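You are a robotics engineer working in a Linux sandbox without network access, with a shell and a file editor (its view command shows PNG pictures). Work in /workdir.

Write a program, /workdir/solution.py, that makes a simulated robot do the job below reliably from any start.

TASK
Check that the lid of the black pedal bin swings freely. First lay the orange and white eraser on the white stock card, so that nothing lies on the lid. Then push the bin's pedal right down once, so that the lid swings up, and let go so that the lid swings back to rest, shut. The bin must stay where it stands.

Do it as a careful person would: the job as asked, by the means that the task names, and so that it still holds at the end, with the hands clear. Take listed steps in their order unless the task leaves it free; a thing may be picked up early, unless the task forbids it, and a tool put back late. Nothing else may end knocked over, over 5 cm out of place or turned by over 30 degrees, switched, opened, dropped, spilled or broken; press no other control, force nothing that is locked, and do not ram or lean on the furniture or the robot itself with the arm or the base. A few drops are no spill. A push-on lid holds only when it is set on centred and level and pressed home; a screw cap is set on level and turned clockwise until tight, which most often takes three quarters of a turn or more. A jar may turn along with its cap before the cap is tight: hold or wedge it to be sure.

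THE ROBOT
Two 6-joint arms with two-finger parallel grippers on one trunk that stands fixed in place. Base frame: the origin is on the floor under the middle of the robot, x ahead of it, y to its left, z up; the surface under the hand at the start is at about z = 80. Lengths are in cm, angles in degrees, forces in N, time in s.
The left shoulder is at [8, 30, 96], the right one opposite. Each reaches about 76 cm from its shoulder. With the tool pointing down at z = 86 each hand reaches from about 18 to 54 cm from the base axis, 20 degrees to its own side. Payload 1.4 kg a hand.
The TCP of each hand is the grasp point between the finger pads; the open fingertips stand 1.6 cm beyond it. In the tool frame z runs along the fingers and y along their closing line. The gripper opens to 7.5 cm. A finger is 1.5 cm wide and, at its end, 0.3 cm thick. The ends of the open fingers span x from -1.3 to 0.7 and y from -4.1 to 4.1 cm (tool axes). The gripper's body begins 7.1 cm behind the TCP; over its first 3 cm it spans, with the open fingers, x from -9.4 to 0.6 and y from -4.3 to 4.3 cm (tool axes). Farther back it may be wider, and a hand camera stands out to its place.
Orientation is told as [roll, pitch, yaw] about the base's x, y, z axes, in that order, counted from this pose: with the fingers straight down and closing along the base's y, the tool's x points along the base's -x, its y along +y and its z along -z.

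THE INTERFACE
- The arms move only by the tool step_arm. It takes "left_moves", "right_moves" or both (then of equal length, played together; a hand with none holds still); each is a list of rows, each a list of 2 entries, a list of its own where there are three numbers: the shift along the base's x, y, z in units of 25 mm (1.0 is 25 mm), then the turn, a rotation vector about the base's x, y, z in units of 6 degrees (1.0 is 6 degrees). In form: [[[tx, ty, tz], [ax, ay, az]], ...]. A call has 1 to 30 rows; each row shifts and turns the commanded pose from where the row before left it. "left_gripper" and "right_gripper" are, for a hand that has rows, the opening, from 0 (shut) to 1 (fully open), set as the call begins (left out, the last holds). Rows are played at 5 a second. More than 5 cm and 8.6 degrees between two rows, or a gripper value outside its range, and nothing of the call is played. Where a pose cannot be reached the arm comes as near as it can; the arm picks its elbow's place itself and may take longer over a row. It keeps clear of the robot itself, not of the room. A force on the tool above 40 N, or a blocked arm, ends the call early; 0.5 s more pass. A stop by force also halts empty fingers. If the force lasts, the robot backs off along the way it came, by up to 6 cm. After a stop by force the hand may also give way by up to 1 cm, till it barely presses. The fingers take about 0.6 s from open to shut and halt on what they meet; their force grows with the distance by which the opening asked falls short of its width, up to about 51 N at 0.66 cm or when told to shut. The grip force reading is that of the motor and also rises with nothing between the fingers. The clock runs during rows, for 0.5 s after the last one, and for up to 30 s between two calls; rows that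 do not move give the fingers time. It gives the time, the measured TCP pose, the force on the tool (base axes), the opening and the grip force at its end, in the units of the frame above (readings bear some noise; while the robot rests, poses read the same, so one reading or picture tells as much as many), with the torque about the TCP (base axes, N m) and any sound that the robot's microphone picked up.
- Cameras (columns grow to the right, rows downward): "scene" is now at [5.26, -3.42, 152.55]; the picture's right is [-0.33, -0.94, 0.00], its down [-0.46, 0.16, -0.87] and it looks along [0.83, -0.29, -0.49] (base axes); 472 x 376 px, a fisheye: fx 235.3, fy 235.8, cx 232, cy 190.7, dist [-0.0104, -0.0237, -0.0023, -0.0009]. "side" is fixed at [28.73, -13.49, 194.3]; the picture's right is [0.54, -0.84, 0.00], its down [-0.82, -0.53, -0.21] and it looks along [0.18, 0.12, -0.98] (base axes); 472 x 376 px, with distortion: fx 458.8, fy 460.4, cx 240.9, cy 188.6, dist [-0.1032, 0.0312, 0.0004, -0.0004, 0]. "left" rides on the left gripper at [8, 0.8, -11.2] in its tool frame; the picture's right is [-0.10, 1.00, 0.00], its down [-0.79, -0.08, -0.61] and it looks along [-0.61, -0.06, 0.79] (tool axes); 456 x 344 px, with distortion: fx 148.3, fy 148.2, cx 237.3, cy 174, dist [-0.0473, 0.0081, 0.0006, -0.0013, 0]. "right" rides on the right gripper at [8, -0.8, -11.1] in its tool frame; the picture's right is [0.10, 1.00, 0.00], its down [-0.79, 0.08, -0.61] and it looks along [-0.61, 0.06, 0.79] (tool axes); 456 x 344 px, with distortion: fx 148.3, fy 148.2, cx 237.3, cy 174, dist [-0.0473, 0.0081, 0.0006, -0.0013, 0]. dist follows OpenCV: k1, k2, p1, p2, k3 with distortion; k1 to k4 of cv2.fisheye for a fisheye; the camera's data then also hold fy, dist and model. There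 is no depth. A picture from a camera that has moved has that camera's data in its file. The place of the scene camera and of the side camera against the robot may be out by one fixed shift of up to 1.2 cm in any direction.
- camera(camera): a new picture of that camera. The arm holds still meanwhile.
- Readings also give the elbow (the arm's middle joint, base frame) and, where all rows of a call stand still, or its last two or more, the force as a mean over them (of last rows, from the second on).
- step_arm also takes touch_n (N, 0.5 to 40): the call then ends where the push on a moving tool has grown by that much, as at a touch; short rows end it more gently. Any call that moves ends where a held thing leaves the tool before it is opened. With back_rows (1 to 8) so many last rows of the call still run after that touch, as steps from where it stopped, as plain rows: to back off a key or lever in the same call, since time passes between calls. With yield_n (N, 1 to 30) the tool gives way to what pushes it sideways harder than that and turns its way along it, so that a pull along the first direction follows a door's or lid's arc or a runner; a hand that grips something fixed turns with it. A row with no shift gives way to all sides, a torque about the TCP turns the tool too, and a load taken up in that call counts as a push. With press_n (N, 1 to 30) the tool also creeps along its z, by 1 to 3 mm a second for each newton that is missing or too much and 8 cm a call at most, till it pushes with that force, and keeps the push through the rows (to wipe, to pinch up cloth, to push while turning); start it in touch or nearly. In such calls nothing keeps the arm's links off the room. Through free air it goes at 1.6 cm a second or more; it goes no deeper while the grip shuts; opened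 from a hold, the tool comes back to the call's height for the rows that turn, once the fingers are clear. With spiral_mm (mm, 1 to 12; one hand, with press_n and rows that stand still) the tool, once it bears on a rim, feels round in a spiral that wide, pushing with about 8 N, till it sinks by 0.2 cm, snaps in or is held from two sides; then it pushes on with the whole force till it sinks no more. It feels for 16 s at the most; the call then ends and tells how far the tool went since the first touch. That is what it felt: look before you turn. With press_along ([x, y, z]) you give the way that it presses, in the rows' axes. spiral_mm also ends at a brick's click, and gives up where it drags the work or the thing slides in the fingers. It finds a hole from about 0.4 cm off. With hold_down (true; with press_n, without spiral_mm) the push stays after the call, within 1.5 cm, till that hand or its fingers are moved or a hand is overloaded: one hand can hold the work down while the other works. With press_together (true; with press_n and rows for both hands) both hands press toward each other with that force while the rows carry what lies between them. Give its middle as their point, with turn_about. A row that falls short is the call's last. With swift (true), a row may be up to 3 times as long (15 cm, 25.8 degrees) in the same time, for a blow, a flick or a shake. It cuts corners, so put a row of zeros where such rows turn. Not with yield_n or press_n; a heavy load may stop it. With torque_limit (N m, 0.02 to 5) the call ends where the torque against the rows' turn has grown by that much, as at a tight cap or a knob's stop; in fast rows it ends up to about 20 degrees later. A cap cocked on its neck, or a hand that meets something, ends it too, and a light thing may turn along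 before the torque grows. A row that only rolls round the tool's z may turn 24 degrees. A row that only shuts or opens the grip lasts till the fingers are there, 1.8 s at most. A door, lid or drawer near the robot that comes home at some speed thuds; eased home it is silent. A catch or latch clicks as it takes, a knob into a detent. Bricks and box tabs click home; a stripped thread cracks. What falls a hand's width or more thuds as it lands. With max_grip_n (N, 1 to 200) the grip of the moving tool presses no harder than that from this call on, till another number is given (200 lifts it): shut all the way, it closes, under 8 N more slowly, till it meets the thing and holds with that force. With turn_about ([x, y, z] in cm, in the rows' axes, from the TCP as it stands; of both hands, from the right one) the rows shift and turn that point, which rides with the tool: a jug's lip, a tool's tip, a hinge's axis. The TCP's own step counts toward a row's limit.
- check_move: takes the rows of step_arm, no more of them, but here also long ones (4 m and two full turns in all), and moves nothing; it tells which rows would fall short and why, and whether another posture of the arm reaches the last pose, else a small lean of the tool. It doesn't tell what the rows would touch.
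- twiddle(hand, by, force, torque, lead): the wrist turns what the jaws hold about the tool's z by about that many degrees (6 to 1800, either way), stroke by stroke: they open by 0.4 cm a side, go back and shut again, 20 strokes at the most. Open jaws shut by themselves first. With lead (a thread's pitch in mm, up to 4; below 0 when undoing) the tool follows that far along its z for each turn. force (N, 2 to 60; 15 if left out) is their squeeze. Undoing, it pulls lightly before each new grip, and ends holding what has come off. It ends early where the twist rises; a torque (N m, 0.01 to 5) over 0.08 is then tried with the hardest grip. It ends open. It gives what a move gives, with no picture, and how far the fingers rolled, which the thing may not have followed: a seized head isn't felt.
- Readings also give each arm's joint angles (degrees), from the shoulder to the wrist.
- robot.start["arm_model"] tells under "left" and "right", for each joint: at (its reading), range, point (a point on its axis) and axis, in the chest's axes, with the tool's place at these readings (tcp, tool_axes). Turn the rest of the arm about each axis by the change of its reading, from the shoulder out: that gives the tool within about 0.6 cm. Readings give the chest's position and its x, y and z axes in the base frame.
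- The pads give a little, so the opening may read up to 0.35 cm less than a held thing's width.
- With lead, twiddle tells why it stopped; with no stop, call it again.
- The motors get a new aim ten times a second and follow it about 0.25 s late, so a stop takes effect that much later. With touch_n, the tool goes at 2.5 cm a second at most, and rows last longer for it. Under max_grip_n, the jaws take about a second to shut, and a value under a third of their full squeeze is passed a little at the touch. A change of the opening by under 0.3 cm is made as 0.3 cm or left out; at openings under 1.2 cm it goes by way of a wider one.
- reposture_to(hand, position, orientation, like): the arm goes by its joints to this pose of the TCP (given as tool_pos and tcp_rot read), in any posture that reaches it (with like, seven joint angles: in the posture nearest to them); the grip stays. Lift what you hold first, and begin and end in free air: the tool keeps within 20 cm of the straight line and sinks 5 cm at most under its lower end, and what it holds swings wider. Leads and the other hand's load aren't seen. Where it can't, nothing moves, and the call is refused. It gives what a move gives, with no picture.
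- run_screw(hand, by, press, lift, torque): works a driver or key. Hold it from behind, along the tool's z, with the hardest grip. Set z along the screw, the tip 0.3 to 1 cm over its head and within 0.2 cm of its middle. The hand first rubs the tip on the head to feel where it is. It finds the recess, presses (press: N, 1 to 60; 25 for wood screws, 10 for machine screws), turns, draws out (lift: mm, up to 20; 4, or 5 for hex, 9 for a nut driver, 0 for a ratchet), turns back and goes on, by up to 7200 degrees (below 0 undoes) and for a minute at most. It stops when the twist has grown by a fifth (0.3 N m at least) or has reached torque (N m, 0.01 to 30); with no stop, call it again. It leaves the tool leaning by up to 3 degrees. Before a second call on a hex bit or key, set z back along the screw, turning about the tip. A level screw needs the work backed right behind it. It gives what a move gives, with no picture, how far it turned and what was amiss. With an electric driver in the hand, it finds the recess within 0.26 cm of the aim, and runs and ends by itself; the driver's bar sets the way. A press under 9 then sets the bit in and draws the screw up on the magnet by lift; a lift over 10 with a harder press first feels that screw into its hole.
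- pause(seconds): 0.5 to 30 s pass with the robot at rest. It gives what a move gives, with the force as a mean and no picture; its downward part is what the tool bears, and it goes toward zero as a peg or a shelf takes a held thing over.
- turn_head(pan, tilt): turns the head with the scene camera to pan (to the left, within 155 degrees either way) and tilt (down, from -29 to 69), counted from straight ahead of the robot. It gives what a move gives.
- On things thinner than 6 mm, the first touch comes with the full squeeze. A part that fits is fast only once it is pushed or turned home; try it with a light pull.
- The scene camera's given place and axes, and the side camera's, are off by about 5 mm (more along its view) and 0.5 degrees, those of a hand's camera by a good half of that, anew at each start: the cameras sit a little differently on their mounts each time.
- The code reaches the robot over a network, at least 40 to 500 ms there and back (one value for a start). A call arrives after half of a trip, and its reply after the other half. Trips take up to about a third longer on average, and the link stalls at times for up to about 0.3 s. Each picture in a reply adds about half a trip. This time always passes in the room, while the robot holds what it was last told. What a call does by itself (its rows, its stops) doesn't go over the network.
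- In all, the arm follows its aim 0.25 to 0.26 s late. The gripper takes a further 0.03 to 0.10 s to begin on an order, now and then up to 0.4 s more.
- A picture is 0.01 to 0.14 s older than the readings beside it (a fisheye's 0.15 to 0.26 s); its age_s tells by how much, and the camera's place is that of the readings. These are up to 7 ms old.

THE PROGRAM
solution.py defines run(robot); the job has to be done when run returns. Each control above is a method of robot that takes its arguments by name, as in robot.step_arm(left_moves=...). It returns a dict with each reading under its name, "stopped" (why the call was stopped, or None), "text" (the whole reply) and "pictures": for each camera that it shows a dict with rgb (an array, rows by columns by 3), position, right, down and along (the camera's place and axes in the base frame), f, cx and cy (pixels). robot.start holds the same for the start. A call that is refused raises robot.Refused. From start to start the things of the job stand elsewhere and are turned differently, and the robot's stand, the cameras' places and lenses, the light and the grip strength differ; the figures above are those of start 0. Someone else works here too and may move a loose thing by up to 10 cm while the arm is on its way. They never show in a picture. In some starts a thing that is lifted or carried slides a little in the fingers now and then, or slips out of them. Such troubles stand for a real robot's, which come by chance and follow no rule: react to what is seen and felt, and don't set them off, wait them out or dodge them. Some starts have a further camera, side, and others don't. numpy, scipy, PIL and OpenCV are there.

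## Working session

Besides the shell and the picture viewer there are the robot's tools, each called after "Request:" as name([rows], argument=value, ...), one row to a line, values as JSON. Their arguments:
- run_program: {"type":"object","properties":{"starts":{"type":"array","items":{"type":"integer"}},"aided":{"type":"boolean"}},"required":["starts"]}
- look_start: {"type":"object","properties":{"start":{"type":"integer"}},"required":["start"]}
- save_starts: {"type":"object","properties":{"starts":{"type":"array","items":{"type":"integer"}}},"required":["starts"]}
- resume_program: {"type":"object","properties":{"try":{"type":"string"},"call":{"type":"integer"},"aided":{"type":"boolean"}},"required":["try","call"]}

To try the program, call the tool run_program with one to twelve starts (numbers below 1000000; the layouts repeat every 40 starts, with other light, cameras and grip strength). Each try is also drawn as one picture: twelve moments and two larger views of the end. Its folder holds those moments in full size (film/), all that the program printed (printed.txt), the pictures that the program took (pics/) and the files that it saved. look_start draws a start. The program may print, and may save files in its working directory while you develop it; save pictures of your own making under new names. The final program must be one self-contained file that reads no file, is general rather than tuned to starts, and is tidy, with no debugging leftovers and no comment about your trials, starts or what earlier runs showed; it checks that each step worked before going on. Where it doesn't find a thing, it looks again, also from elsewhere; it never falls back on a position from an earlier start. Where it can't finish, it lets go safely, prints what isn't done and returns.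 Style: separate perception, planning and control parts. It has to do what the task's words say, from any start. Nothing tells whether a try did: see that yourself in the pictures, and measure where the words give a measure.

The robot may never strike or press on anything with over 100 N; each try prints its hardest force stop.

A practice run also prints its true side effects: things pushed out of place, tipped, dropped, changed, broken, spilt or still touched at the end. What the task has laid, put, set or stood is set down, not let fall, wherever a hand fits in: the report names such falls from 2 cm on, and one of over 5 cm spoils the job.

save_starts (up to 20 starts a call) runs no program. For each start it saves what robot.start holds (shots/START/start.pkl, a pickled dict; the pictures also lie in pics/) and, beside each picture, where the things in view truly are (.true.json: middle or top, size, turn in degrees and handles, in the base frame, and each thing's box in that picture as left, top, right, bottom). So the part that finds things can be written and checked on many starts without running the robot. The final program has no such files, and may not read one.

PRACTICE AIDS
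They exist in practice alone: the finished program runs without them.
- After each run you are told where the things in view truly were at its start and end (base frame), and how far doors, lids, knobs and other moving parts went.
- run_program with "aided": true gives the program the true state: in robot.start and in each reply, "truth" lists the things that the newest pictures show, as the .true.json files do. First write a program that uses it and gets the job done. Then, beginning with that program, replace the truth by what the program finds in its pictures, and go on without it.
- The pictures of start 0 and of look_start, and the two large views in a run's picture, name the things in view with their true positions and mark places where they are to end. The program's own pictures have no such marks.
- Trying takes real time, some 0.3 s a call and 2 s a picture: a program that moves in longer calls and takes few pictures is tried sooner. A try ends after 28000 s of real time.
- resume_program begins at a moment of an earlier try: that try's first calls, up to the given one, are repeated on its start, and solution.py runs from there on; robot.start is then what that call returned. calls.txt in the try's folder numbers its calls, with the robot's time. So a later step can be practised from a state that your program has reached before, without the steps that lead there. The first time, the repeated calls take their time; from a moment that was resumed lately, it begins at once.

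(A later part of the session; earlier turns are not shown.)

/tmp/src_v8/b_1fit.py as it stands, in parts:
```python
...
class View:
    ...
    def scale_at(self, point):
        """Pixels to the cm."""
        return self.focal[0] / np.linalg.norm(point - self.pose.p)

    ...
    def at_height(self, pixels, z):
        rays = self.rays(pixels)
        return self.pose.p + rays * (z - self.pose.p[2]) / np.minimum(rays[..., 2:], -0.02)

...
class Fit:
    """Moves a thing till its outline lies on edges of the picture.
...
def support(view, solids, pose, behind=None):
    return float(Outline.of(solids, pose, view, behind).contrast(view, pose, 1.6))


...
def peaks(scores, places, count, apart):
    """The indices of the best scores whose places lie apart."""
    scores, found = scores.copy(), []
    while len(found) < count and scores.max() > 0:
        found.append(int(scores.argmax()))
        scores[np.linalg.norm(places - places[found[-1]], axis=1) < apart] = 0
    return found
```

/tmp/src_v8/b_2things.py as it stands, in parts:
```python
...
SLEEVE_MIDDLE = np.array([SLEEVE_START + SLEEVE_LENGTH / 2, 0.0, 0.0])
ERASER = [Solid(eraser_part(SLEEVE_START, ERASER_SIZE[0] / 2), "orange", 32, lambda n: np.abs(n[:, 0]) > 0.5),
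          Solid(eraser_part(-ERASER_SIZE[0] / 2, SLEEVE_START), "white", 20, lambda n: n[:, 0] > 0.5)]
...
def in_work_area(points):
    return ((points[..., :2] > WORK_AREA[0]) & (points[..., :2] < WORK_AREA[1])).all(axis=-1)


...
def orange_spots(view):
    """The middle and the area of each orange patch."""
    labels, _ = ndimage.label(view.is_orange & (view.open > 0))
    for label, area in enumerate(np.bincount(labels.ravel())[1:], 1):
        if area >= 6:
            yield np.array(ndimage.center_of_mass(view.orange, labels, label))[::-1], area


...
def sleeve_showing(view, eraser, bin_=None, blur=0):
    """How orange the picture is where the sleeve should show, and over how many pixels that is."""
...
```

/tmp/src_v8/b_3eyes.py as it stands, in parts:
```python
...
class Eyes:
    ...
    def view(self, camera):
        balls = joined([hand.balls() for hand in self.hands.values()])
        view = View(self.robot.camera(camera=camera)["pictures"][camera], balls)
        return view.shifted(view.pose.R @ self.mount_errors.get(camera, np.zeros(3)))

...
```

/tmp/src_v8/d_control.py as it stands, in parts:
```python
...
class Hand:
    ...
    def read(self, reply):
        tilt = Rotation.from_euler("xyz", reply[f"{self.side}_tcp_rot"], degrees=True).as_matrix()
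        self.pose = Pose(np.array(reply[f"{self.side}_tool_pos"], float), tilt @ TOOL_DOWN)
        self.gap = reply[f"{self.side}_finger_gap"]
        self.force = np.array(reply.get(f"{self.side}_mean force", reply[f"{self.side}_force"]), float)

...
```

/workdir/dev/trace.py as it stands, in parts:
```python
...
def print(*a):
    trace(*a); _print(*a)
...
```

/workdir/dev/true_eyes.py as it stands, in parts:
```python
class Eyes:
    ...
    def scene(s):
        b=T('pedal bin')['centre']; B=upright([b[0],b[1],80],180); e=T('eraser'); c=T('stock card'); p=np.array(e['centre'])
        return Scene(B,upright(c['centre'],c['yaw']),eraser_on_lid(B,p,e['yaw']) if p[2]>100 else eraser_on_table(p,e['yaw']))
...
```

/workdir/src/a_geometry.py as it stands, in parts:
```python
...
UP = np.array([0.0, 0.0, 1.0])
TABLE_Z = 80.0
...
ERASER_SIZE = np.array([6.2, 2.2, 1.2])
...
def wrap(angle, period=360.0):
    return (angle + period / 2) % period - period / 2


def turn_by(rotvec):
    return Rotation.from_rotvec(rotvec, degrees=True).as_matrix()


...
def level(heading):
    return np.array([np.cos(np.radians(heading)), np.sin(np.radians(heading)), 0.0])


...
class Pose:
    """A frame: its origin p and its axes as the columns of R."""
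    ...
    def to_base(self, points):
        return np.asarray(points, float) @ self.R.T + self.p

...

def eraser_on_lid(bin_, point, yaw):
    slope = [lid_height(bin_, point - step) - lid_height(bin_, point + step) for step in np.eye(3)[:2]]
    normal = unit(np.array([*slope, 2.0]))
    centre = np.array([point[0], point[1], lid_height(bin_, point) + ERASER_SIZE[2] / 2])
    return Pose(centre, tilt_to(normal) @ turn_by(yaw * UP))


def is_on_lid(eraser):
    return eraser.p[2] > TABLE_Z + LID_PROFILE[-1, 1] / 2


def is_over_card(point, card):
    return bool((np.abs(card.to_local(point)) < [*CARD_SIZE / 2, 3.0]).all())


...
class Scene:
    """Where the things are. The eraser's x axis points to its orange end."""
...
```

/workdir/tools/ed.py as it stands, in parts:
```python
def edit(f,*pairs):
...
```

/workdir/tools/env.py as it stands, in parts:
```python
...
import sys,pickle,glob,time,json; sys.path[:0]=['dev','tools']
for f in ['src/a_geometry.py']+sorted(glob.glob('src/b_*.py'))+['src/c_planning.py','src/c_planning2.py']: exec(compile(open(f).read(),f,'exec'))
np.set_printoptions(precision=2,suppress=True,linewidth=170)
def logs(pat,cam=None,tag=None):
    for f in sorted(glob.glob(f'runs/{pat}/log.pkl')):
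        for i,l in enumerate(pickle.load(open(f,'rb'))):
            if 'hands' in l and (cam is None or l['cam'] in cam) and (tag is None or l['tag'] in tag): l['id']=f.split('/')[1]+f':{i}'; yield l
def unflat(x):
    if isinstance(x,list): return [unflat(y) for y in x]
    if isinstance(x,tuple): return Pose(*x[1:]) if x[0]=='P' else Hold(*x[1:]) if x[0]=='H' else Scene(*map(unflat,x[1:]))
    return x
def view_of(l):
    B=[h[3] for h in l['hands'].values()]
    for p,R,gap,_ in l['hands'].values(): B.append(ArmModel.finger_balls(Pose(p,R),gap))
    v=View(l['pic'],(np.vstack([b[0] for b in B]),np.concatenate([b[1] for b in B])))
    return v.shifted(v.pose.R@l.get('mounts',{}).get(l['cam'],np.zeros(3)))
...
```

```bash
cd /workdir; awk '$1>430 || /Trying/' runs/038_start2/trace.txt | grep -v orange | cut -c1-190 | sed -n 1,32p; echo; grep -v orange runs/038_start17/trace.txt | sed -n 8,32p | cut -c1-190;  echo; grep -v orange runs/038_start17/trace.txt | awk '$1>590 && $1<700' | cut -c1-190 | head -20
```

```text
mounts {'left': [-0.15, 0.16, 0.1], 'right': [0.18, -0.19, -0.16]} True
ROLL 25 ok E[32.9, 20.2, 80.6] y80.0 t0 E[33.2, 21.2, 81.1] y148.0 t90
ROLL 9 ok E[33.0, 21.3, 81.1] y149.0 t90 E[33.4, 22.3, 80.9] y151.0 t172
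ROLL 25 ok E[33.4, 22.3, 80.9] y151.0 t172 E[34.1, 24.0, 81.1] y154.0 t90
ROLL 9 ok E[33.8, 24.2, 81.1] y155.0 t90 E[34.0, 25.1, 80.6] y155.0 t0
ROLL 25 ok E[34.0, 25.1, 80.6] y155.0 t0 E[34.6, 26.6, 81.1] y159.0 t90
 432.6 grip (0.0, 9) gap 6.19 E[34.9, 26.5, 81.1] y159.0 t90
 435.4 grip (0.0, 9) gap 6.19 E[34.9, 26.5, 81.1] y159.0 t90
ROLL 9 FAIL E[34.5, 26.6, 81.1] y159.0 t90 E[34.6, 26.5, 81.1] y162.0 t90 the left arm stopped: stopped in row 6 (left hand)
 440.5 rise gap 0.0 E[34.6, 26.5, 81.1] y162.0 t90
Trying again: the left arm stopped: stopped in row 6 (left hand): the held thing left the tool; the commanded pose is now the measured one.
 443.8 survey bin [ 51.6 -15.6  80. ] y-180 card [34.1  1.6 80. ] y1 er [36.  26.  80.6] y-11 E[34.6, 26.5, 81.1] y162.0 t90 C[32.7, 2.3] y-180.0
 443.8 choose_grasp left c0.0 h-11 l36 a-0.6 W [36.3 25.9 81.6] skew 0
 450.0 look_at_eraser bin turn [-0.  0.  0.] er [37.2 25.8 80.1] y-11 E[34.6, 26.5, 81.1] y162.0 t90
 450.0 sees_print False depth 0.000 E[34.6, 26.5, 81.1] y162.0 t90
 452.9 look_at_eraser bin turn [-0.  0.  0.] er [38.5 25.6 79.9] y-20 E[34.6, 26.5, 81.1] y162.0 t90
 461.6 land 1.40 free 0.4 [39.14 25.54 82.31] lag[0.3 0.1 1. ] F[-3. -1. 10.] gap 7.47 E[34.6, 26.5, 81.1] y162.0 t90
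 461.6 straddle_eraser left c0.2 h-11 l36 a-0.6 W [38.8 25.5 80.9]
 469.2 grip (0.0, 9) gap 0.0 E[34.6, 26.5, 81.1] y162.0 t90
 472.8 grip (1.0,) gap 7.5 E[34.6, 26.5, 81.1] y162.0 t90
 475.4 rise gap 7.5 E[34.6, 26.5, 81.1] y162.0 t90
Trying again: the fingers shut to 0.0 cm, which isn't the eraser.
 477.9 survey bin [ 51.7 -15.6  80. ] y-180 card [34.1  1.6 80. ] y1 er [36.  26.  80.6] y-10 E[34.6, 26.5, 81.1] y162.0 t90 C[32.7, 2.3] y-180.0
 477.9 choose_grasp left c0.4 h-10 l36 a-0.6 W [36.3 25.9 81.6] skew 0
 483.9 look_at_eraser bin turn [-0.  0.  0.] er [37.2 26.3 80.2] y-19 E[34.6, 26.5, 81.1] y162.0 t90
 483.9 sees_print False depth 0.001 E[34.6, 26.5, 81.1] y162.0 t90
 486.8 look_at_eraser bin turn [-0.  0.  0.] er [38.2 25.5 79.9] y-13 E[34.6, 26.5, 81.1] y162.0 t90
 496.7 land 1.40 free 0.5 [38.91 25.34 82.32] lag[0.4 0.2 1.1] F[-5.  0. 10.] gap 7.47 E[34.6, 26.5, 81.1] y162.0 t90
 496.7 straddle_eraser left c0.1 h-13 l36 a-0.6 W [38.5 25.4 80.9]
 504.1 grip (0.0, 9) gap 0.0 E[34.6, 26.5, 81.1] y162.0 t90
 507.7 grip (1.0,) gap 7.45 E[34.6, 26.5, 81.1] y162.0 t90
 510.3 rise gap 7.45 E[34.6, 26.5, 81.1] y162.0 t90

  33.8 straddle_eraser right c2.4 h42 l80 a2.0 W [ 59.1  -5.4 120.5]
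  40.0 grip (0.0, 9) gap 2.15 E[61.8, -3.4, 119.4] y42.0 t4
  43.1 grip (0.0, 25) gap 2.11 E[61.8, -3.4, 119.4] y42.0 t4
   !! 45.9 stopped in row 10 (right hand): the held thing left the tool; the commanded pose is now the measured one thud []
Trying again: the right arm stopped: stopped in row 10 (right hand): the held thing left the tool; the commanded pose is now the measured one.
  49.9 survey bin [60.6 -5.3 80. ] y-180 card [51.6 15.5 80. ] y51 er [ 58.8 -24.7  80.6] y142 E[58.4, -24.5, 80.6] y-34.0 t180 C[51.1, 15.7] y52.0
  49.9 choose_grasp right c0.5 h-29 l24 a-0.9 W [ 59.3 -25.   81.7] skew 9
  55.6 look_at_eraser bin turn [0.  0.  0.3] er [ 59.4 -24.3  80.5] y146 E[58.4, -24.5, 80.6] y-34.0 t180
  55.6 sees_print False depth 0.000 E[58.4, -24.5, 80.6] y-34.0 t180
  58.2 look_at_eraser bin turn [0.  0.  0.3] er [ 58.7 -24.3  80.6] y146 E[58.4, -24.5, 80.6] y-34.0 t180
  69.8 land 0.40 free -0.2 [ 59.24 -24.53  82.06] lag[-0.2 -0.1  0.3] F[5. 0. 2.] gap 7.49 E[58.4, -24.5, 80.6] y-34.0 t180
  69.8 straddle_eraser right c0.5 h-25 l24 a-0.9 W [ 59.3 -24.6  81.7]
  75.9 grip (0.0, 9) gap 2.18 E[58.3, -24.2, 80.6] y-24.0 t180
  79.0 grip (0.0, 25) gap 2.15 E[58.3, -24.2, 80.6] y-24.0 t180
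  82.2 rise gap 2.15 E[48.3, -25.3, 87.2] y-24.0 t179
  95.6 grip (0.0, 2) gap 2.18 E[42.2, 10.7, 80.7] y9.0 t178
 105.1 land 0.72 free 0.5 [43.24 11.89 82.39] lag[-0.1  0.2  0.8] F[-1. -0.  1.] gap 2.18 E[42.3, 10.9, 80.7] y9.0 t180
 107.9 grip (0.6106666666666667,) gap 4.59 E[42.3, 10.9, 80.6] y9.0 t179
 107.9 lower h9 l24 c5.2 [42.8 11.7 80.6] E[42.3, 10.9, 80.6] y9.0 t179 C[51.1, 15.7] y52.0
 110.4 rise gap 4.59 E[42.3, 10.9, 80.6] y9.0 t179
 115.2 survey bin [60.6 -5.3 80. ] y-180 card [51.6 15.6 80. ] y51 er [42.8 10.7 80.6] y-172 E[42.3, 10.9, 80.6] y9.0 t179 C[51.1, 15.7] y52.0
 115.2 choose_grasp left c0.2 h-1 l36 a-0.6 W [43.  10.7 81.6] skew -9
 121.1 look_at_eraser bin turn [0.  0.  0.3] er [40.3 18.3 81.2] y-157 E[39.5, 18.8, 80.6] y23.0 t180
 126.1 look_at_eraser bin turn [0.  0.  0.3] er [39.5 18.7 79.9] y-159 E[39.5, 18.8, 80.6] y23.0 t180
 128.0 look_at_eraser bin turn [0.  0.  0.3] er [39.2 18.4 79.7] y-159 E[39.5, 18.8, 80.6] y23.0 t180

 593.5 look_at_eraser bin turn [0.  0.  0.3] er [36.8 27.1 80.8] y161 E[36.1, 27.0, 80.6] y-18.0 t180
 593.5 sees_print False depth 0.000 E[36.1, 27.0, 80.6] y-18.0 t180
 598.6 look_at_eraser bin turn [0.  0.  0.3] er [35.4 27.3 79.8] y159 E[36.1, 27.0, 80.6] y-18.0 t180
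 600.3 look_at_eraser bin turn [0.  0.  0.3] er [35.3 27.  79.5] y159 E[36.1, 27.0, 80.6] y-18.0 t180
 611.0 land 0.39 free -0.1 [35.49 27.25 80.9 ] lag[-0.2  0.1  0.5] F[-0.  1.  2.] gap 7.49 E[36.1, 27.0, 80.6] y-18.0 t180
 611.0 straddle_eraser left c1.2 h73 l57 a0.0 L [35.4 27.3 80.5]
 614.5 grip (0.0, 9) gap 6.2 E[36.4, 27.0, 80.6] y-15.0 t180
 617.5 grip (0.0, 25) gap 6.17 E[36.4, 27.0, 80.6] y-15.0 t180
 629.9 grip (0.0, 2) gap 6.2 E[35.5, 28.2, 81.2] y-14.0 t97
 637.2 land 1.73 free 0.1 [35.49 26.75 82.11] lag[-0.2  0.4  0.3] F[-1. -2.  4.] gap 6.17 E[35.5, 28.2, 81.2] y-15.0 t95
 640.5 grip (1.0,) gap 7.49 E[28.2, 28.1, 32.2] y173.0 t97
 640.5 lower h74 l45 c1.2 [35.3 27.  80.6] E[28.2, 28.1, 32.2] y173.0 t97 C[51.1, 15.7] y52.0
 642.8 rise gap 7.49 E[31.8, -5.4, 0.6] y-165.0 t0
 665.1 survey bin [60.4 -5.3 80. ] y-180 card [51.5 15.6 80. ] y52 er None E[31.8, -5.4, 0.6] y-165.0 t0 C[51.1, 15.7] y52.0
 671.1 look_around card [51.5 15.6 80. ] y52 er None E[31.8, -5.4, 0.6] y-165.0 t0 C[51.1, 15.7] y52.0
 677.4 look_around card [51.5 15.6 80. ] y52 er None E[31.8, -5.4, 0.6] y-165.0 t0 C[51.1, 15.7] y52.0
```

```bash
cd /workdir; cat src/b_2things.py; sed -n '/^class Fit/,$p' src/b_1fit.py
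```

```text
def turned(profile):
    return np.array([radius * level(angle) + z * UP for radius, z in profile for angle in range(0, 360, 9)])


def eraser_part(start, end):
    half = ERASER_SIZE / 2
    return box_corners([start, -half[1], -half[2]], [end, half[1], half[2]])


TAB = Solid(box_corners(*LID_TAB), "dark", 12)
LID = [Solid(turned(LID_PROFILE), "dark", 80), TAB]
PEDAL_PLATE = Solid(box_corners(*PEDAL), "dark", 30)
BIN = [Solid(turned([*LID_PROFILE, (BIN_RADIUS, RIM_BOTTOM)]), "dark", 140), TAB, PEDAL_PLATE,
       Solid(turned(BODY_PROFILE), "dark", 160), Solid(turned(FOOT_PROFILE), "dark", 60)]
CARD = [Solid(box_corners([*-CARD_SIZE / 2, -0.05], [*CARD_SIZE / 2, 0.05]), "white", 48)]
SLEEVE_START = ERASER_SIZE[0] / 2 - SLEEVE_LENGTH
SLEEVE_MIDDLE = np.array([SLEEVE_START + SLEEVE_LENGTH / 2, 0.0, 0.0])
ERASER = [Solid(eraser_part(SLEEVE_START, ERASER_SIZE[0] / 2), "orange", 32, lambda n: np.abs(n[:, 0]) > 0.5),
          Solid(eraser_part(-ERASER_SIZE[0] / 2, SLEEVE_START), "white", 20, lambda n: n[:, 0] > 0.5)]
WORK_AREA = np.array([(24.0, -48.0), (78.0, 48.0)])
PRINT_DEPTH = 0.06
WIDE_SLACK, NARROW_SLACK = (1.5, 1.5, 1.5, 3, 3, 2), (0.5, 0.5, 0.6, 1, 1.5, 1)


def in_work_area(points):
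    return ((points[..., :2] > WORK_AREA[0]) & (points[..., :2] < WORK_AREA[1])).all(axis=-1)


def best_of(view, solids, poses, needed):
    score, pose = max(((support(view, solids, pose), pose) for pose in poses), key=lambda s: s[0], default=(0, None))
    return pose if score > needed else None


def mount_error(view, tool, gap):
    """How far a hand's camera sits from its given place, in its own axes, as the open fingers show it."""
    fingers = [Solid((FINGER + [0, gap / 2, 0]) * [1, side, 1], "dark", 30) for side in (-1, 1)]
    seen, merit = Fit(view.with_arms(), fingers, tool, (0.3, 0.25, 0.3, 0.01, 0.01, 0.01), tool).anywhere()
    return (tool.p - seen.p) @ view.pose.R if merit > 0.4 else np.zeros(3)


def find_bin(view):
    """The bin anywhere on the table, in a picture from above; its height takes up the camera's error."""
    shifts, places, scores = grid(np.arange(-6, 6, 1.5), np.arange(-6, 6, 1.5), [0]), [], []
    for middle in grid(np.arange(44, 70, 12), np.arange(-36, 37, 12), [TABLE_Z]):
        bin_ = upright(middle, 180)
        scores.append(Outline.of(BIN, bin_, view).contrast(view, bin_, 4.0, shifts))
        places.append(middle + shifts)
    places, fits = np.vstack(places), []
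    for index in peaks(np.concatenate(scores), places, 3, 4.0):
        bin_ = Fit(view, BIN, upright(places[index], 180), (2, 2, 1.2, 0.01, 0.01, 0.01)).near()
        turns = [upright(bin_.p, yaw) for yaw in sorted(range(120, 241, 10), key=lambda yaw: abs(yaw - 180))]
        bin_ = max(turns, key=lambda pose: support(view, BIN, pose) - 0.0004 * abs(wrap(pose.yaw - 180)))
        fits.append(Fit(view, BIN, bin_, (1, 1, 1, 0.01, 0.01, 2)).near())
    return best_of(view, BIN, fits, 0.4)


def refine_bin(view, bin_, spot, seen_before=False):
    """The bin as a hand's camera sees it, or None. The slack holds at the spot, along the line of sight first.

    A wrist may sag so much that the spot lies far above or below its expected place. Unless the picture bears out
    the last look, the search therefore starts at several heights.
    """
    anchor = upright(spot, heading_of(spot - view.pose.p))
    fits = [Fit(view, BIN, bin_, NARROW_SLACK, anchor).anywhere()] if seen_before else []
    for rise in () if fits and fits[0][1] > 0.24 else (0.0, -3.0, 3.0):
        start = bin_.carried(anchor, Pose(spot + rise * UP, anchor.R @ turn_by([0, -1.2 * rise, 0])))
        fit, merit = Fit(view, BIN, start, WIDE_SLACK, anchor.shifted(rise * UP)).anywhere()
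        fits.append((fit, merit - 0.007 * abs(rise) - 0.06 * seen_before))
    bin_, merit = max(fits, key=lambda option: option[1])
    return bin_ if merit > 0.18 else None


def find_card(view, bin_, around, spread, slack):
    """The card on the table, within spread of a pose; slack is how far off the table's height and slope may be."""
    steps = np.arange(-spread, spread + 0.1, 1.3)
    places = grid(steps, steps, [0]) + [*around.p[:2], TABLE_Z]
    places = places[in_work_area(places) & view.shows(view.project(places))
                    & ~BIN[3].hides(bin_.to_local(view.pose.p), bin_.to_local(places))]
    if not len(places):
        return None
    turns = [upright([*around.p[:2], TABLE_Z], yaw) for yaw in range(0, 180, 12)]
    width = 1.0 + (0.6 + 0.6 * slack[0]) * view.scale_at(around.p)
    scores = np.array([Outline.of(CARD, card, view).contrast(view, card, width, places - card.p) for card in turns])
    starts = [Pose(places[index], turns[scores[:, index].argmax()].R)
              for index in peaks(scores.max(axis=0), places, 6, 2.5)]
    fits = [Fit(view, CARD, card, (1.5, 1.5, *slack, slack[1], 8)).anywhere()[0] for card in [around, *starts]]
    return best_of(view, CARD, fits, 0.45)


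def find_card_anywhere(view, bin_, slack):
    return find_card(view, bin_, upright([*WORK_AREA.mean(axis=0), TABLE_Z], 0), 48, slack)


def orange_spots(view):
    """The middle and the area of each orange patch."""
    labels, _ = ndimage.label(view.is_orange & (view.open > 0))
    for label, area in enumerate(np.bincount(labels.ravel())[1:], 1):
        if area >= 6:
            yield np.array(ndimage.center_of_mass(view.orange, labels, label))[::-1], area


def orange_on_lid(view, bin_):
    """A point for each orange pixel on the lid, and the area that such a pixel stands for."""
    top = bin_.to_base(LID_PROFILE[0, 1] * UP)
    points = view.at_height(np.argwhere(view.is_orange)[:, ::-1], top[2] + 1.0)
    return points[np.linalg.norm(points - top, axis=1) < CROWN_RADIUS + 4], view.scale_at(top) ** -2


def find_eraser(view, scene, slack):
    """The eraser on the lid or on the table, or None.

    On the card only its sleeve shows; there the scene's eraser, if it is near, tells which end is which.
    """
    def on_lid(point, yaw):
        return eraser_on_lid(scene.bin, point, yaw)

    def solids(eraser):
        return ERASER[:1] if scene.card and is_over_card(eraser.p, scene.card) else ERASER

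    def merit(eraser):
        near = scene.eraser and np.linalg.norm(eraser.p - scene.eraser.p) < 7
        like = 0.3 - 0.005 * min(abs(wrap(eraser.yaw - scene.eraser.yaw)), 80) if near else 0
        return support(view, solids(eraser), eraser, scene.bin) + like

    fits = []
    for pixel, area in orange_spots(view):
        point, seat = view.at_height(pixel, lid_height(scene.bin, scene.bin.p) + 0.5), on_lid
        for _ in range(3):
            point = view.at_height(pixel, lid_height(scene.bin, point) + 0.8)
        if np.linalg.norm((point - scene.bin.p)[:2]) > BIN_RADIUS or view.pose.p[2] < point[2] + 5:
            point, seat = view.at_height(pixel, TABLE_Z + 0.8), eraser_on_table
        if not in_work_area(point) or not 1.5 < area / view.scale_at(point) ** 2 < 40:
            continue
        turns = [seat(point - SLEEVE_MIDDLE[0] * level(yaw), yaw) for yaw in range(0, 360, 15)]
        scores = np.array([merit(eraser) for eraser in turns])
        for eraser in (turns[i] for i in peaks(scores, np.array([eraser.R[:, 0] for eraser in turns]), 3, 0.7)):
            eraser = Fit(view, solids(eraser), eraser, (0.8, 0.8, *slack, slack[1], 10), behind=scene.bin).near()
            fits.append(on_lid(eraser.p, eraser.yaw) if seat is on_lid else eraser)
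    fits = [eraser for eraser in fits if sleeve_showing(view, eraser, scene.bin)[0] > 0.45]
    eraser = max(fits, key=merit, default=None)
    return eraser if eraser and merit(eraser) > 0.55 else None


def find_eraser_by_card(view, scene, slack):
    """The eraser on or beside the card, which shows better than it does how high the table is; or None."""
    card = np.linalg.norm(scene.card.p - scene.eraser.p) < 9 and find_card(view, scene.bin, scene.card, 4, slack)
    if not card:
        return None
    flat = upright([*card.p[:2], TABLE_Z], card.yaw)
    eraser = find_eraser(view.placed(view.pose.carried(card, flat)), replace(scene, card=flat), (0.1, 0.1))
    return eraser and eraser.carried(flat, card)


def find_held_eraser(view, pads, hold):
    """The hold as the hand's camera shows it, else as given. pads is where the hold has the eraser level."""
    def hold_of(eraser):
        nose = eraser.R @ level(hold.yaw)
        ahead, _, up = nose @ pads.R
        return replace(hold, lean=hold.lean + heading_of([ahead, -up]), ahead=(eraser.p - pads.p) @ nose)

    def merit(eraser):
        seen = hold_of(eraser)
        return support(view, ERASER, eraser) - 0.0015 * abs(seen.lean - hold.lean) - 0.02 * abs(seen.ahead - hold.ahead)

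    shifts, options = grid(np.arange(-3.6, 3.7, 0.3), [0], (-1.0, -0.65, -0.3, 0.05)), []
    for droop in range(-132, 73, 8):
        axes = pads.R @ turn_by([0, droop, 0])
        eraser = Pose(pads.p, axes @ turn_by(hold.yaw * UP))
        scores = Outline.of(ERASER, eraser, view).contrast(view, eraser, 3.0, shifts @ axes.T)
        eraser = eraser.shifted(axes @ shifts[scores.argmax()])
        options.append(Fit(view, ERASER, eraser, (0.4, 0.3, 0.25, 0.5, 5, 0.5), eraser).near())
    options = [eraser for eraser in options if np.greater(sleeve_showing(view, eraser), (0.45, 80)).all()]
    eraser = max(options, key=merit, default=None)
    return hold_of(eraser) if eraser and support(view, ERASER, eraser) > 0.55 else hold


def sleeve_showing(view, eraser, bin_=None, blur=0):
    """How orange the picture is where the sleeve should show, and over how many pixels that is."""
    sight = unit(eraser.to_local(view.pose.p) - SLEEVE_MIDDLE)
    along = np.linspace(-1.4, 1.4, 5)
    top = grid(along, (-0.6, 0, 0.6), [np.sign(sight[2]) * 0.6])
    side = grid(along, [np.sign(sight[1]) * 1.1], (-0.2, 0.2))
    points = eraser.to_base(np.vstack([top, side]) + SLEEVE_MIDDLE)
    faces = SLEEVE_LENGTH * ERASER_SIZE[1:] * np.abs(sight[:0:-1]) * view.scale_at(eraser.p) ** 2
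    pixels = view.project(points)
    areas = np.repeat(faces / [len(top), len(side)], [len(top), len(side)]) * view.shows(pixels)
    if bin_:
        areas *= ~BIN[0].hides(bin_.to_local(view.pose.p), bin_.to_local(points))
    purity = ndimage.maximum_filter(view.purity, 2 * blur + 1)
    return float(view.sample(purity, pixels) @ areas / (areas.sum() + 1e-9)), float(areas.sum())


def print_depth(view, eraser):
    """How much less orange the sleeve's top is along its middle than to both sides. Only one face is printed."""
    across, along = np.linspace(-1.5, 1.5, 25), np.linspace(-1.1, 1.1, 12)
    points = eraser.to_base(grid(along, across, [ERASER_SIZE[2] / 2]) + SLEEVE_MIDDLE)
    profile = view.sample(view.orange, view.project(points)).reshape(len(along), -1).mean(axis=0)
    sides = np.minimum(np.maximum.accumulate(profile), np.maximum.accumulate(profile[::-1])[::-1])
    return (sides - profile).max() / profile.max()


def lid_angle(view, bin_):
    """How far the lid stands open."""
    hinge, eye = bin_.to_base(HINGE), bin_.to_local(view.pose.p)

    def merit(angle):
        lid = bin_.carried(Pose(hinge, np.eye(3)), Pose(hinge, turn_by(-angle * bin_.R[:, 1])))
        outline = Outline.of(LID, lid, view)
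        free = ~BIN[3].hides(eye, bin_.to_local(lid.to_base(outline.points)), reach=1e3)
        outline = Outline(outline.points[free], outline.ways[free], outline.layers[free])
        return outline.contrast(view, lid, 2.0) * free.sum() / (free.sum() + 8)

    return max(range(0, 95, 3), key=merit)


def clutter(view, point):
    """From 0 up: how much the picture shows other than bare table round a point."""
    pixels = view.project(grid(np.arange(-5, 5.1), np.arange(-5, 5.1), [0]) + [*point[:2], TABLE_Z])
    shades, clear_steps = (view.sample(layer, pixels) for layer in view.layers["dark"])
    return float(2 * np.abs(shades - np.median(shades)).mean() / clear_steps.mean() + 1 - view.shows(pixels).mean())
class Fit:
    """Moves a thing till its outline lies on edges of the picture.

    slack holds how far it may be off along and about the anchor's axes; a change counts in these units.
    """

    def __init__(self, view, solids, pose, slack, anchor=None, behind=None):
        self.view, self.solids, self.pose, self.behind = view, solids, pose, behind
        self.slack, self.anchor = np.array(slack, float), anchor or upright(pose.p, 0)

    def moved(self, change):
        shift, turn = (change * self.slack).reshape(2, 3)
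        return self.pose.carried(self.anchor, Pose(self.anchor.to_base(shift), self.anchor.R @ turn_by(turn)))

    def linearised(self, change):
        """The outline, its pixels and normals, and how far each part of a change takes them along these."""
        outline = Outline.of(self.solids, self.moved(change), self.view, self.behind)
        pixels, normals = outline.in_picture(self.view, self.moved(change))
        nudged = np.array([outline.in_picture(self.view, self.moved(change + 0.01 * axis))[0] for axis in np.eye(6)])
        return outline, pixels, normals, ((nudged - pixels) * normals).sum(2).T / 0.01

    def settled(self, change, shares):
        """Follows the nearest edges, which are sought ever closer by."""
        for share in shares:
            outline, pixels, normals, slopes = self.linearised(change)
            reach = np.clip(share * np.linalg.norm(slopes, axis=1), 2.0, 36.0)
            misses, trust = outline.nearest_edges(self.view, pixels, normals, reach)
            step = np.zeros(6)
            for tolerance in (1.0, 0.6, 0.4, 0.4):
                weights = EDGE_WEIGHT * trust / (1 + ((misses - slopes @ step) / (tolerance * reach)) ** 2) ** 2
                weighted = slopes.T * weights / (1 + (0.2 * reach) ** 2)
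                step = np.linalg.solve(weighted @ slopes + np.eye(6), weighted @ misses - change)
            change = change + step
        return change

    def near(self):
        return self.moved(self.settled(np.zeros(6), (1.0, 0.7, 0.45, 0.3, 0.15, 0.08)))

    def merits(self, likelihoods, shown, changes):
        return likelihoods @ shown / (shown.sum() + 0.3 * (~shown).sum() + 1e-9) - 0.006 * (changes ** 2).sum(-1)

    def merit(self, change):
        outline, pixels, normals, _ = self.linearised(change)
        return self.merits(outline.likelihood(self.view, pixels, normals, 0)[0], self.view.shows(pixels), change)

    def guesses(self, count):
        """Changes that each lay four points on edges drawn by lot; the best of them that differ."""
        outline, pixels, normals, slopes = self.linearised(np.zeros(6))
        table, shown = outline.likelihood(self.view, pixels, normals, SEARCH_REACH), self.view.shows(pixels)
        offsets = np.arange(-SEARCH_REACH, SEARCH_REACH + 1.0)
        odds = np.clip(table, 0, None) ** 2 * (table >= ndimage.maximum_filter1d(table, 5, axis=0)) * shown
        odds *= np.exp(-0.5 * (offsets[:, None] / (1.5 * np.linalg.norm(slopes, axis=1) + 1)) ** 2)
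        if not odds.any():
            return []
        lots = np.random.default_rng(0).choice(odds.size, (SEARCH_DRAWS, 4), p=odds.ravel() / odds.sum())
        rows, points = np.unravel_index(lots, odds.shape)
        drawn = slopes[points].transpose(0, 2, 1)
        changes = (drawn @ np.linalg.solve(slopes[points] @ drawn + 2 * np.eye(4), offsets[rows, None]))[..., 0]
        moves = changes @ slopes.T
        rows = np.clip(np.rint(moves).astype(int) + SEARCH_REACH, 0, 2 * SEARCH_REACH)
        scores = self.merits(ndimage.gaussian_filter1d(table, 1, axis=0)[rows, np.arange(len(pixels))], shown, changes)
        return changes[peaks(scores + 1, moves[:, shown] / np.sqrt(shown.sum()), count, 3.0)]

    def anywhere(self):
        """The best of many fits within the slack, and its merit."""
        changes = [self.settled(guess, (0.4, 0.25, 0.15, 0.08, 0.08)) for guess in [np.zeros(6), *self.guesses(8)]]
        change = max(changes, key=self.merit)
        return self.moved(change), self.merit(change)


def support(view, solids, pose, behind=None):
    return float(Outline.of(solids, pose, view, behind).contrast(view, pose, 1.6))


def grid(*axes):
    return np.array(list(product(*axes)), float)


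def peaks(scores, places, count, apart):
    """The indices of the best scores whose places lie apart."""
    scores, found = scores.copy(), []
    while len(found) < count and scores.max() > 0:
        found.append(int(scores.argmax()))
        scores[np.linalg.norm(places - places[found[-1]], axis=1) < apart] = 0
    return found
```

```bash
cd /workdir; cp src/b_2things.py /tmp/b2_before.py; python3 - <<'E'
exec(open('tools/ed.py').read())
edit('src/a_geometry.py',"def eraser_on_lid(",'''def eraser_on_edge(point, yaw):
    return Pose(np.array([point[0], point[1], TABLE_Z + ERASER_SIZE[1] / 2]), turn_by(yaw * UP) @ turn_by([90, 0, 0]))


def laid_flat(eraser):
    """An eraser that stands on its edge, as it would lie flat on the same spot."""
    if abs(eraser.R[2, 2]) > 0.5:
        return eraser
    return Pose(eraser.to_base([0, (ERASER_SIZE[2] - ERASER_SIZE[1]) / 2, 0]), eraser.R @ turn_by([-90, 0, 0]))


def eraser_on_lid(''')
E
cat > tools/e1.py <<'E'
exec(open('tools/env.py').read())
from multiprocessing import Pool
def fits_of(view,scene,slack,seat):
    def solids(eraser):
        return ERASER[:1] if scene.card and is_over_card(eraser.p, scene.card) else ERASER
    def merit(eraser):
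        near = scene.eraser and np.linalg.norm(eraser.p - scene.eraser.p) < 7
        like = 0.3 - 0.005 * min(abs(wrap(eraser.yaw - scene.eraser.yaw)), 80) if near else 0
        return support(view, solids(eraser), eraser, scene.bin) + like
    fits=[]
    for pixel, area in orange_spots(view):
        point=view.at_height(pixel, seat([0,0],0).p[2] + 0.2)
        if not in_work_area(point) or not 1.5 < area / view.scale_at(point) ** 2 < 40: continue
        turns = [seat(point - SLEEVE_MIDDLE[0] * level(yaw), yaw) for yaw in range(0, 360, 15)]
        scores = np.array([merit(eraser) for eraser in turns])
        for eraser in (turns[i] for i in peaks(scores, np.array([eraser.R[:, 0] for eraser in turns]), 3, 0.7)):
            fits.append(Fit(view, solids(eraser), eraser, (0.8, 0.8, *slack, slack[1], 10), behind=scene.bin).near())
    fits = [eraser for eraser in fits if sleeve_showing(view, eraser, scene.bin)[0] > 0.45]
    e=max(fits, key=merit, default=None)
    return (e,merit(e)) if e else (None,0)
def one(l):
    sc=Scene(*[unflat(x) for x in l['args'][0][1:]]) if isinstance(l['args'][0],tuple) else None
    t=l['truth']['eraser']
    if t['centre'][2]>100 or t['centre'][2]<70 or is_on_lid(sc.eraser): return None
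    v=view_of(l)
    a,ma=fits_of(v,sc,(1.0,2.5),eraser_on_table); b,mb=fits_of(v,sc,(1.0,2.5),eraser_on_edge)
    f=lambda e:(laid_flat(e).p-[*t['centre'][:2],80.6]).round(1) if e else None
    g=lambda e:round(wrap(e.yaw-t['yaw'],180)) if e else None
    return l['id'],t['tilt'],round(ma,2),round(mb,2),f(a),g(a),f(b),g(b)
L=[l for p in sys.argv[1:] for l in logs(p,('left','right'),('look_at_eraser',))]
with Pool(2) as P: R=[r for r in P.map(one,L) if r]
pickle.dump(R,open('/tmp/e1.pkl','wb'))
for name,sel in (('flat',lambda t:t<20 or t>160),('edge',lambda t:70<t<110)):
    d=np.array([r[3]-r[2] for r in R if sel(r[1])]); print(name,len(d),np.percentile(d,[0,5,25,50,75,95,100]).round(2))
for r in R:
    if 70<r[1]<110 and hash(r[0])%3==0 or (not 70<r[1]<110 and r[3]>r[2]-0.03): print(*r)
E
time python3 tools/e1.py '03[2-8]*' '02[3-6]*'
```

```text
flat 199 [-1.25 -0.68 -0.59 -0.51 -0.43 -0.32 -0.13]
edge 79 [-0.31  0.15  0.28  0.43  0.5   0.57  0.92]
035_start7:47 90 0.68 0.5 [ 1.9 -0.1  0.4] -55 [ 1.5 -0.3  0.3] -63
035_start7:49 90 0.78 0.57 [ 2.  -0.2  0.1] -55 [ 1.6 -0.7 -0.2] -83
035_start7:51 90 0.93 0.62 [2.7 0.  0.1] -53 [ 1.9  0.1 -0.5] -35
036_start0:16 90 0.76 1.02 [ 1.  -0.5 -0.3] 9 [ 0.4 -0.3 -0.8] 0
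036_start2:19 90 0.79 1.01 [ 1.4 -0.6  0.6] -2 [ 0.9 -0.7  0. ] -1
036_start2:21 90 0.75 1.26 [0.  0.4 0.1] -1 [-0.2  0.  -0.1] -1
036_start2:22 90 0.73 1.26 [-0.4  0.  -0.4] -12 [-0.5  0.1 -0.3] -1
036_start2:31 90 0.75 1.26 [0.1 0.4 0.1] -1 [-0.2 -0.  -0.1] -1
036_start2:45 90 0.78 1.22 [-0.4 -0.  -0.5] -12 [-0.5 -0.  -0.7] -1
037_start17:31 90 0.77 1.2 [-0.3  0.1 -0.6] -16 [-0.3  0.1 -1. ] -4
038_start17:29 90 0.84 0.97 [ 1.6 -1.1  0.3] -13 [ 1.1 -0.4 -0.1] 0
038_start17:41 90 0.8 1.27 [-0.3  0.6 -0.3] -1 [-0.6  0.2 -0.6] -3
038_start2:16 90 0.75 1.08 [ 1.4 -1.9  0. ] -1 [ 1.  -1.  -0.2] -2
038_start2:18 90 0.74 1.22 [-0.1  0.2 -0.6] -14 [-0.2  0.  -0.6] -1
038_start2:26 90 0.75 1.06 [ 1.7 -1.7 -0.1] -6 [ 1.3 -0.9 -0.4] -2
038_start2:36 90 0.69 0.98 [ 1.5 -1.6 -0.1] -11 [ 0.8 -0.4 -0. ] -3
038_start2:39 90 0.72 1.29 [-0.7  0.2 -0.4] 10 [-0.7  0.3 -0.9] -1
038_start2:49 90 0.67 1.08 [ 2.3 -0.2 -0.2] -1 [ 0.9 -0.3  0.1] -2
038_start4:18 90 0.29 1.21 [-0.3  0.5  0.1] 37 [-0.3  0.  -0.3] -2
038_start4:22 90 0.77 1.21 [-0.7 -0.1 -0.5] -13 [-0.7 -0.1 -0.8] -2
038_start4:56 90 0.87 1.29 [2.1 0.1 0.5] -1 [ 1.3 -0.2  0.1] -2
038_start4:67 90 0.77 1.23 [-0.6 -0.1 -0.5] -13 [-0.6 -0.  -0.9] -2
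038_start7:45 90 0.76 1.18 [ 0.2  0.5 -0.1] -1 [-0.   0.1 -0.9] -1
038_start7:71 90 0.69 1.23 [-0.4 -0.2 -0.4] 10 [-0.4 -0.2 -0.8] -1
real	0m32.503s
user	0m59.668s
sys	0m1.366s
```

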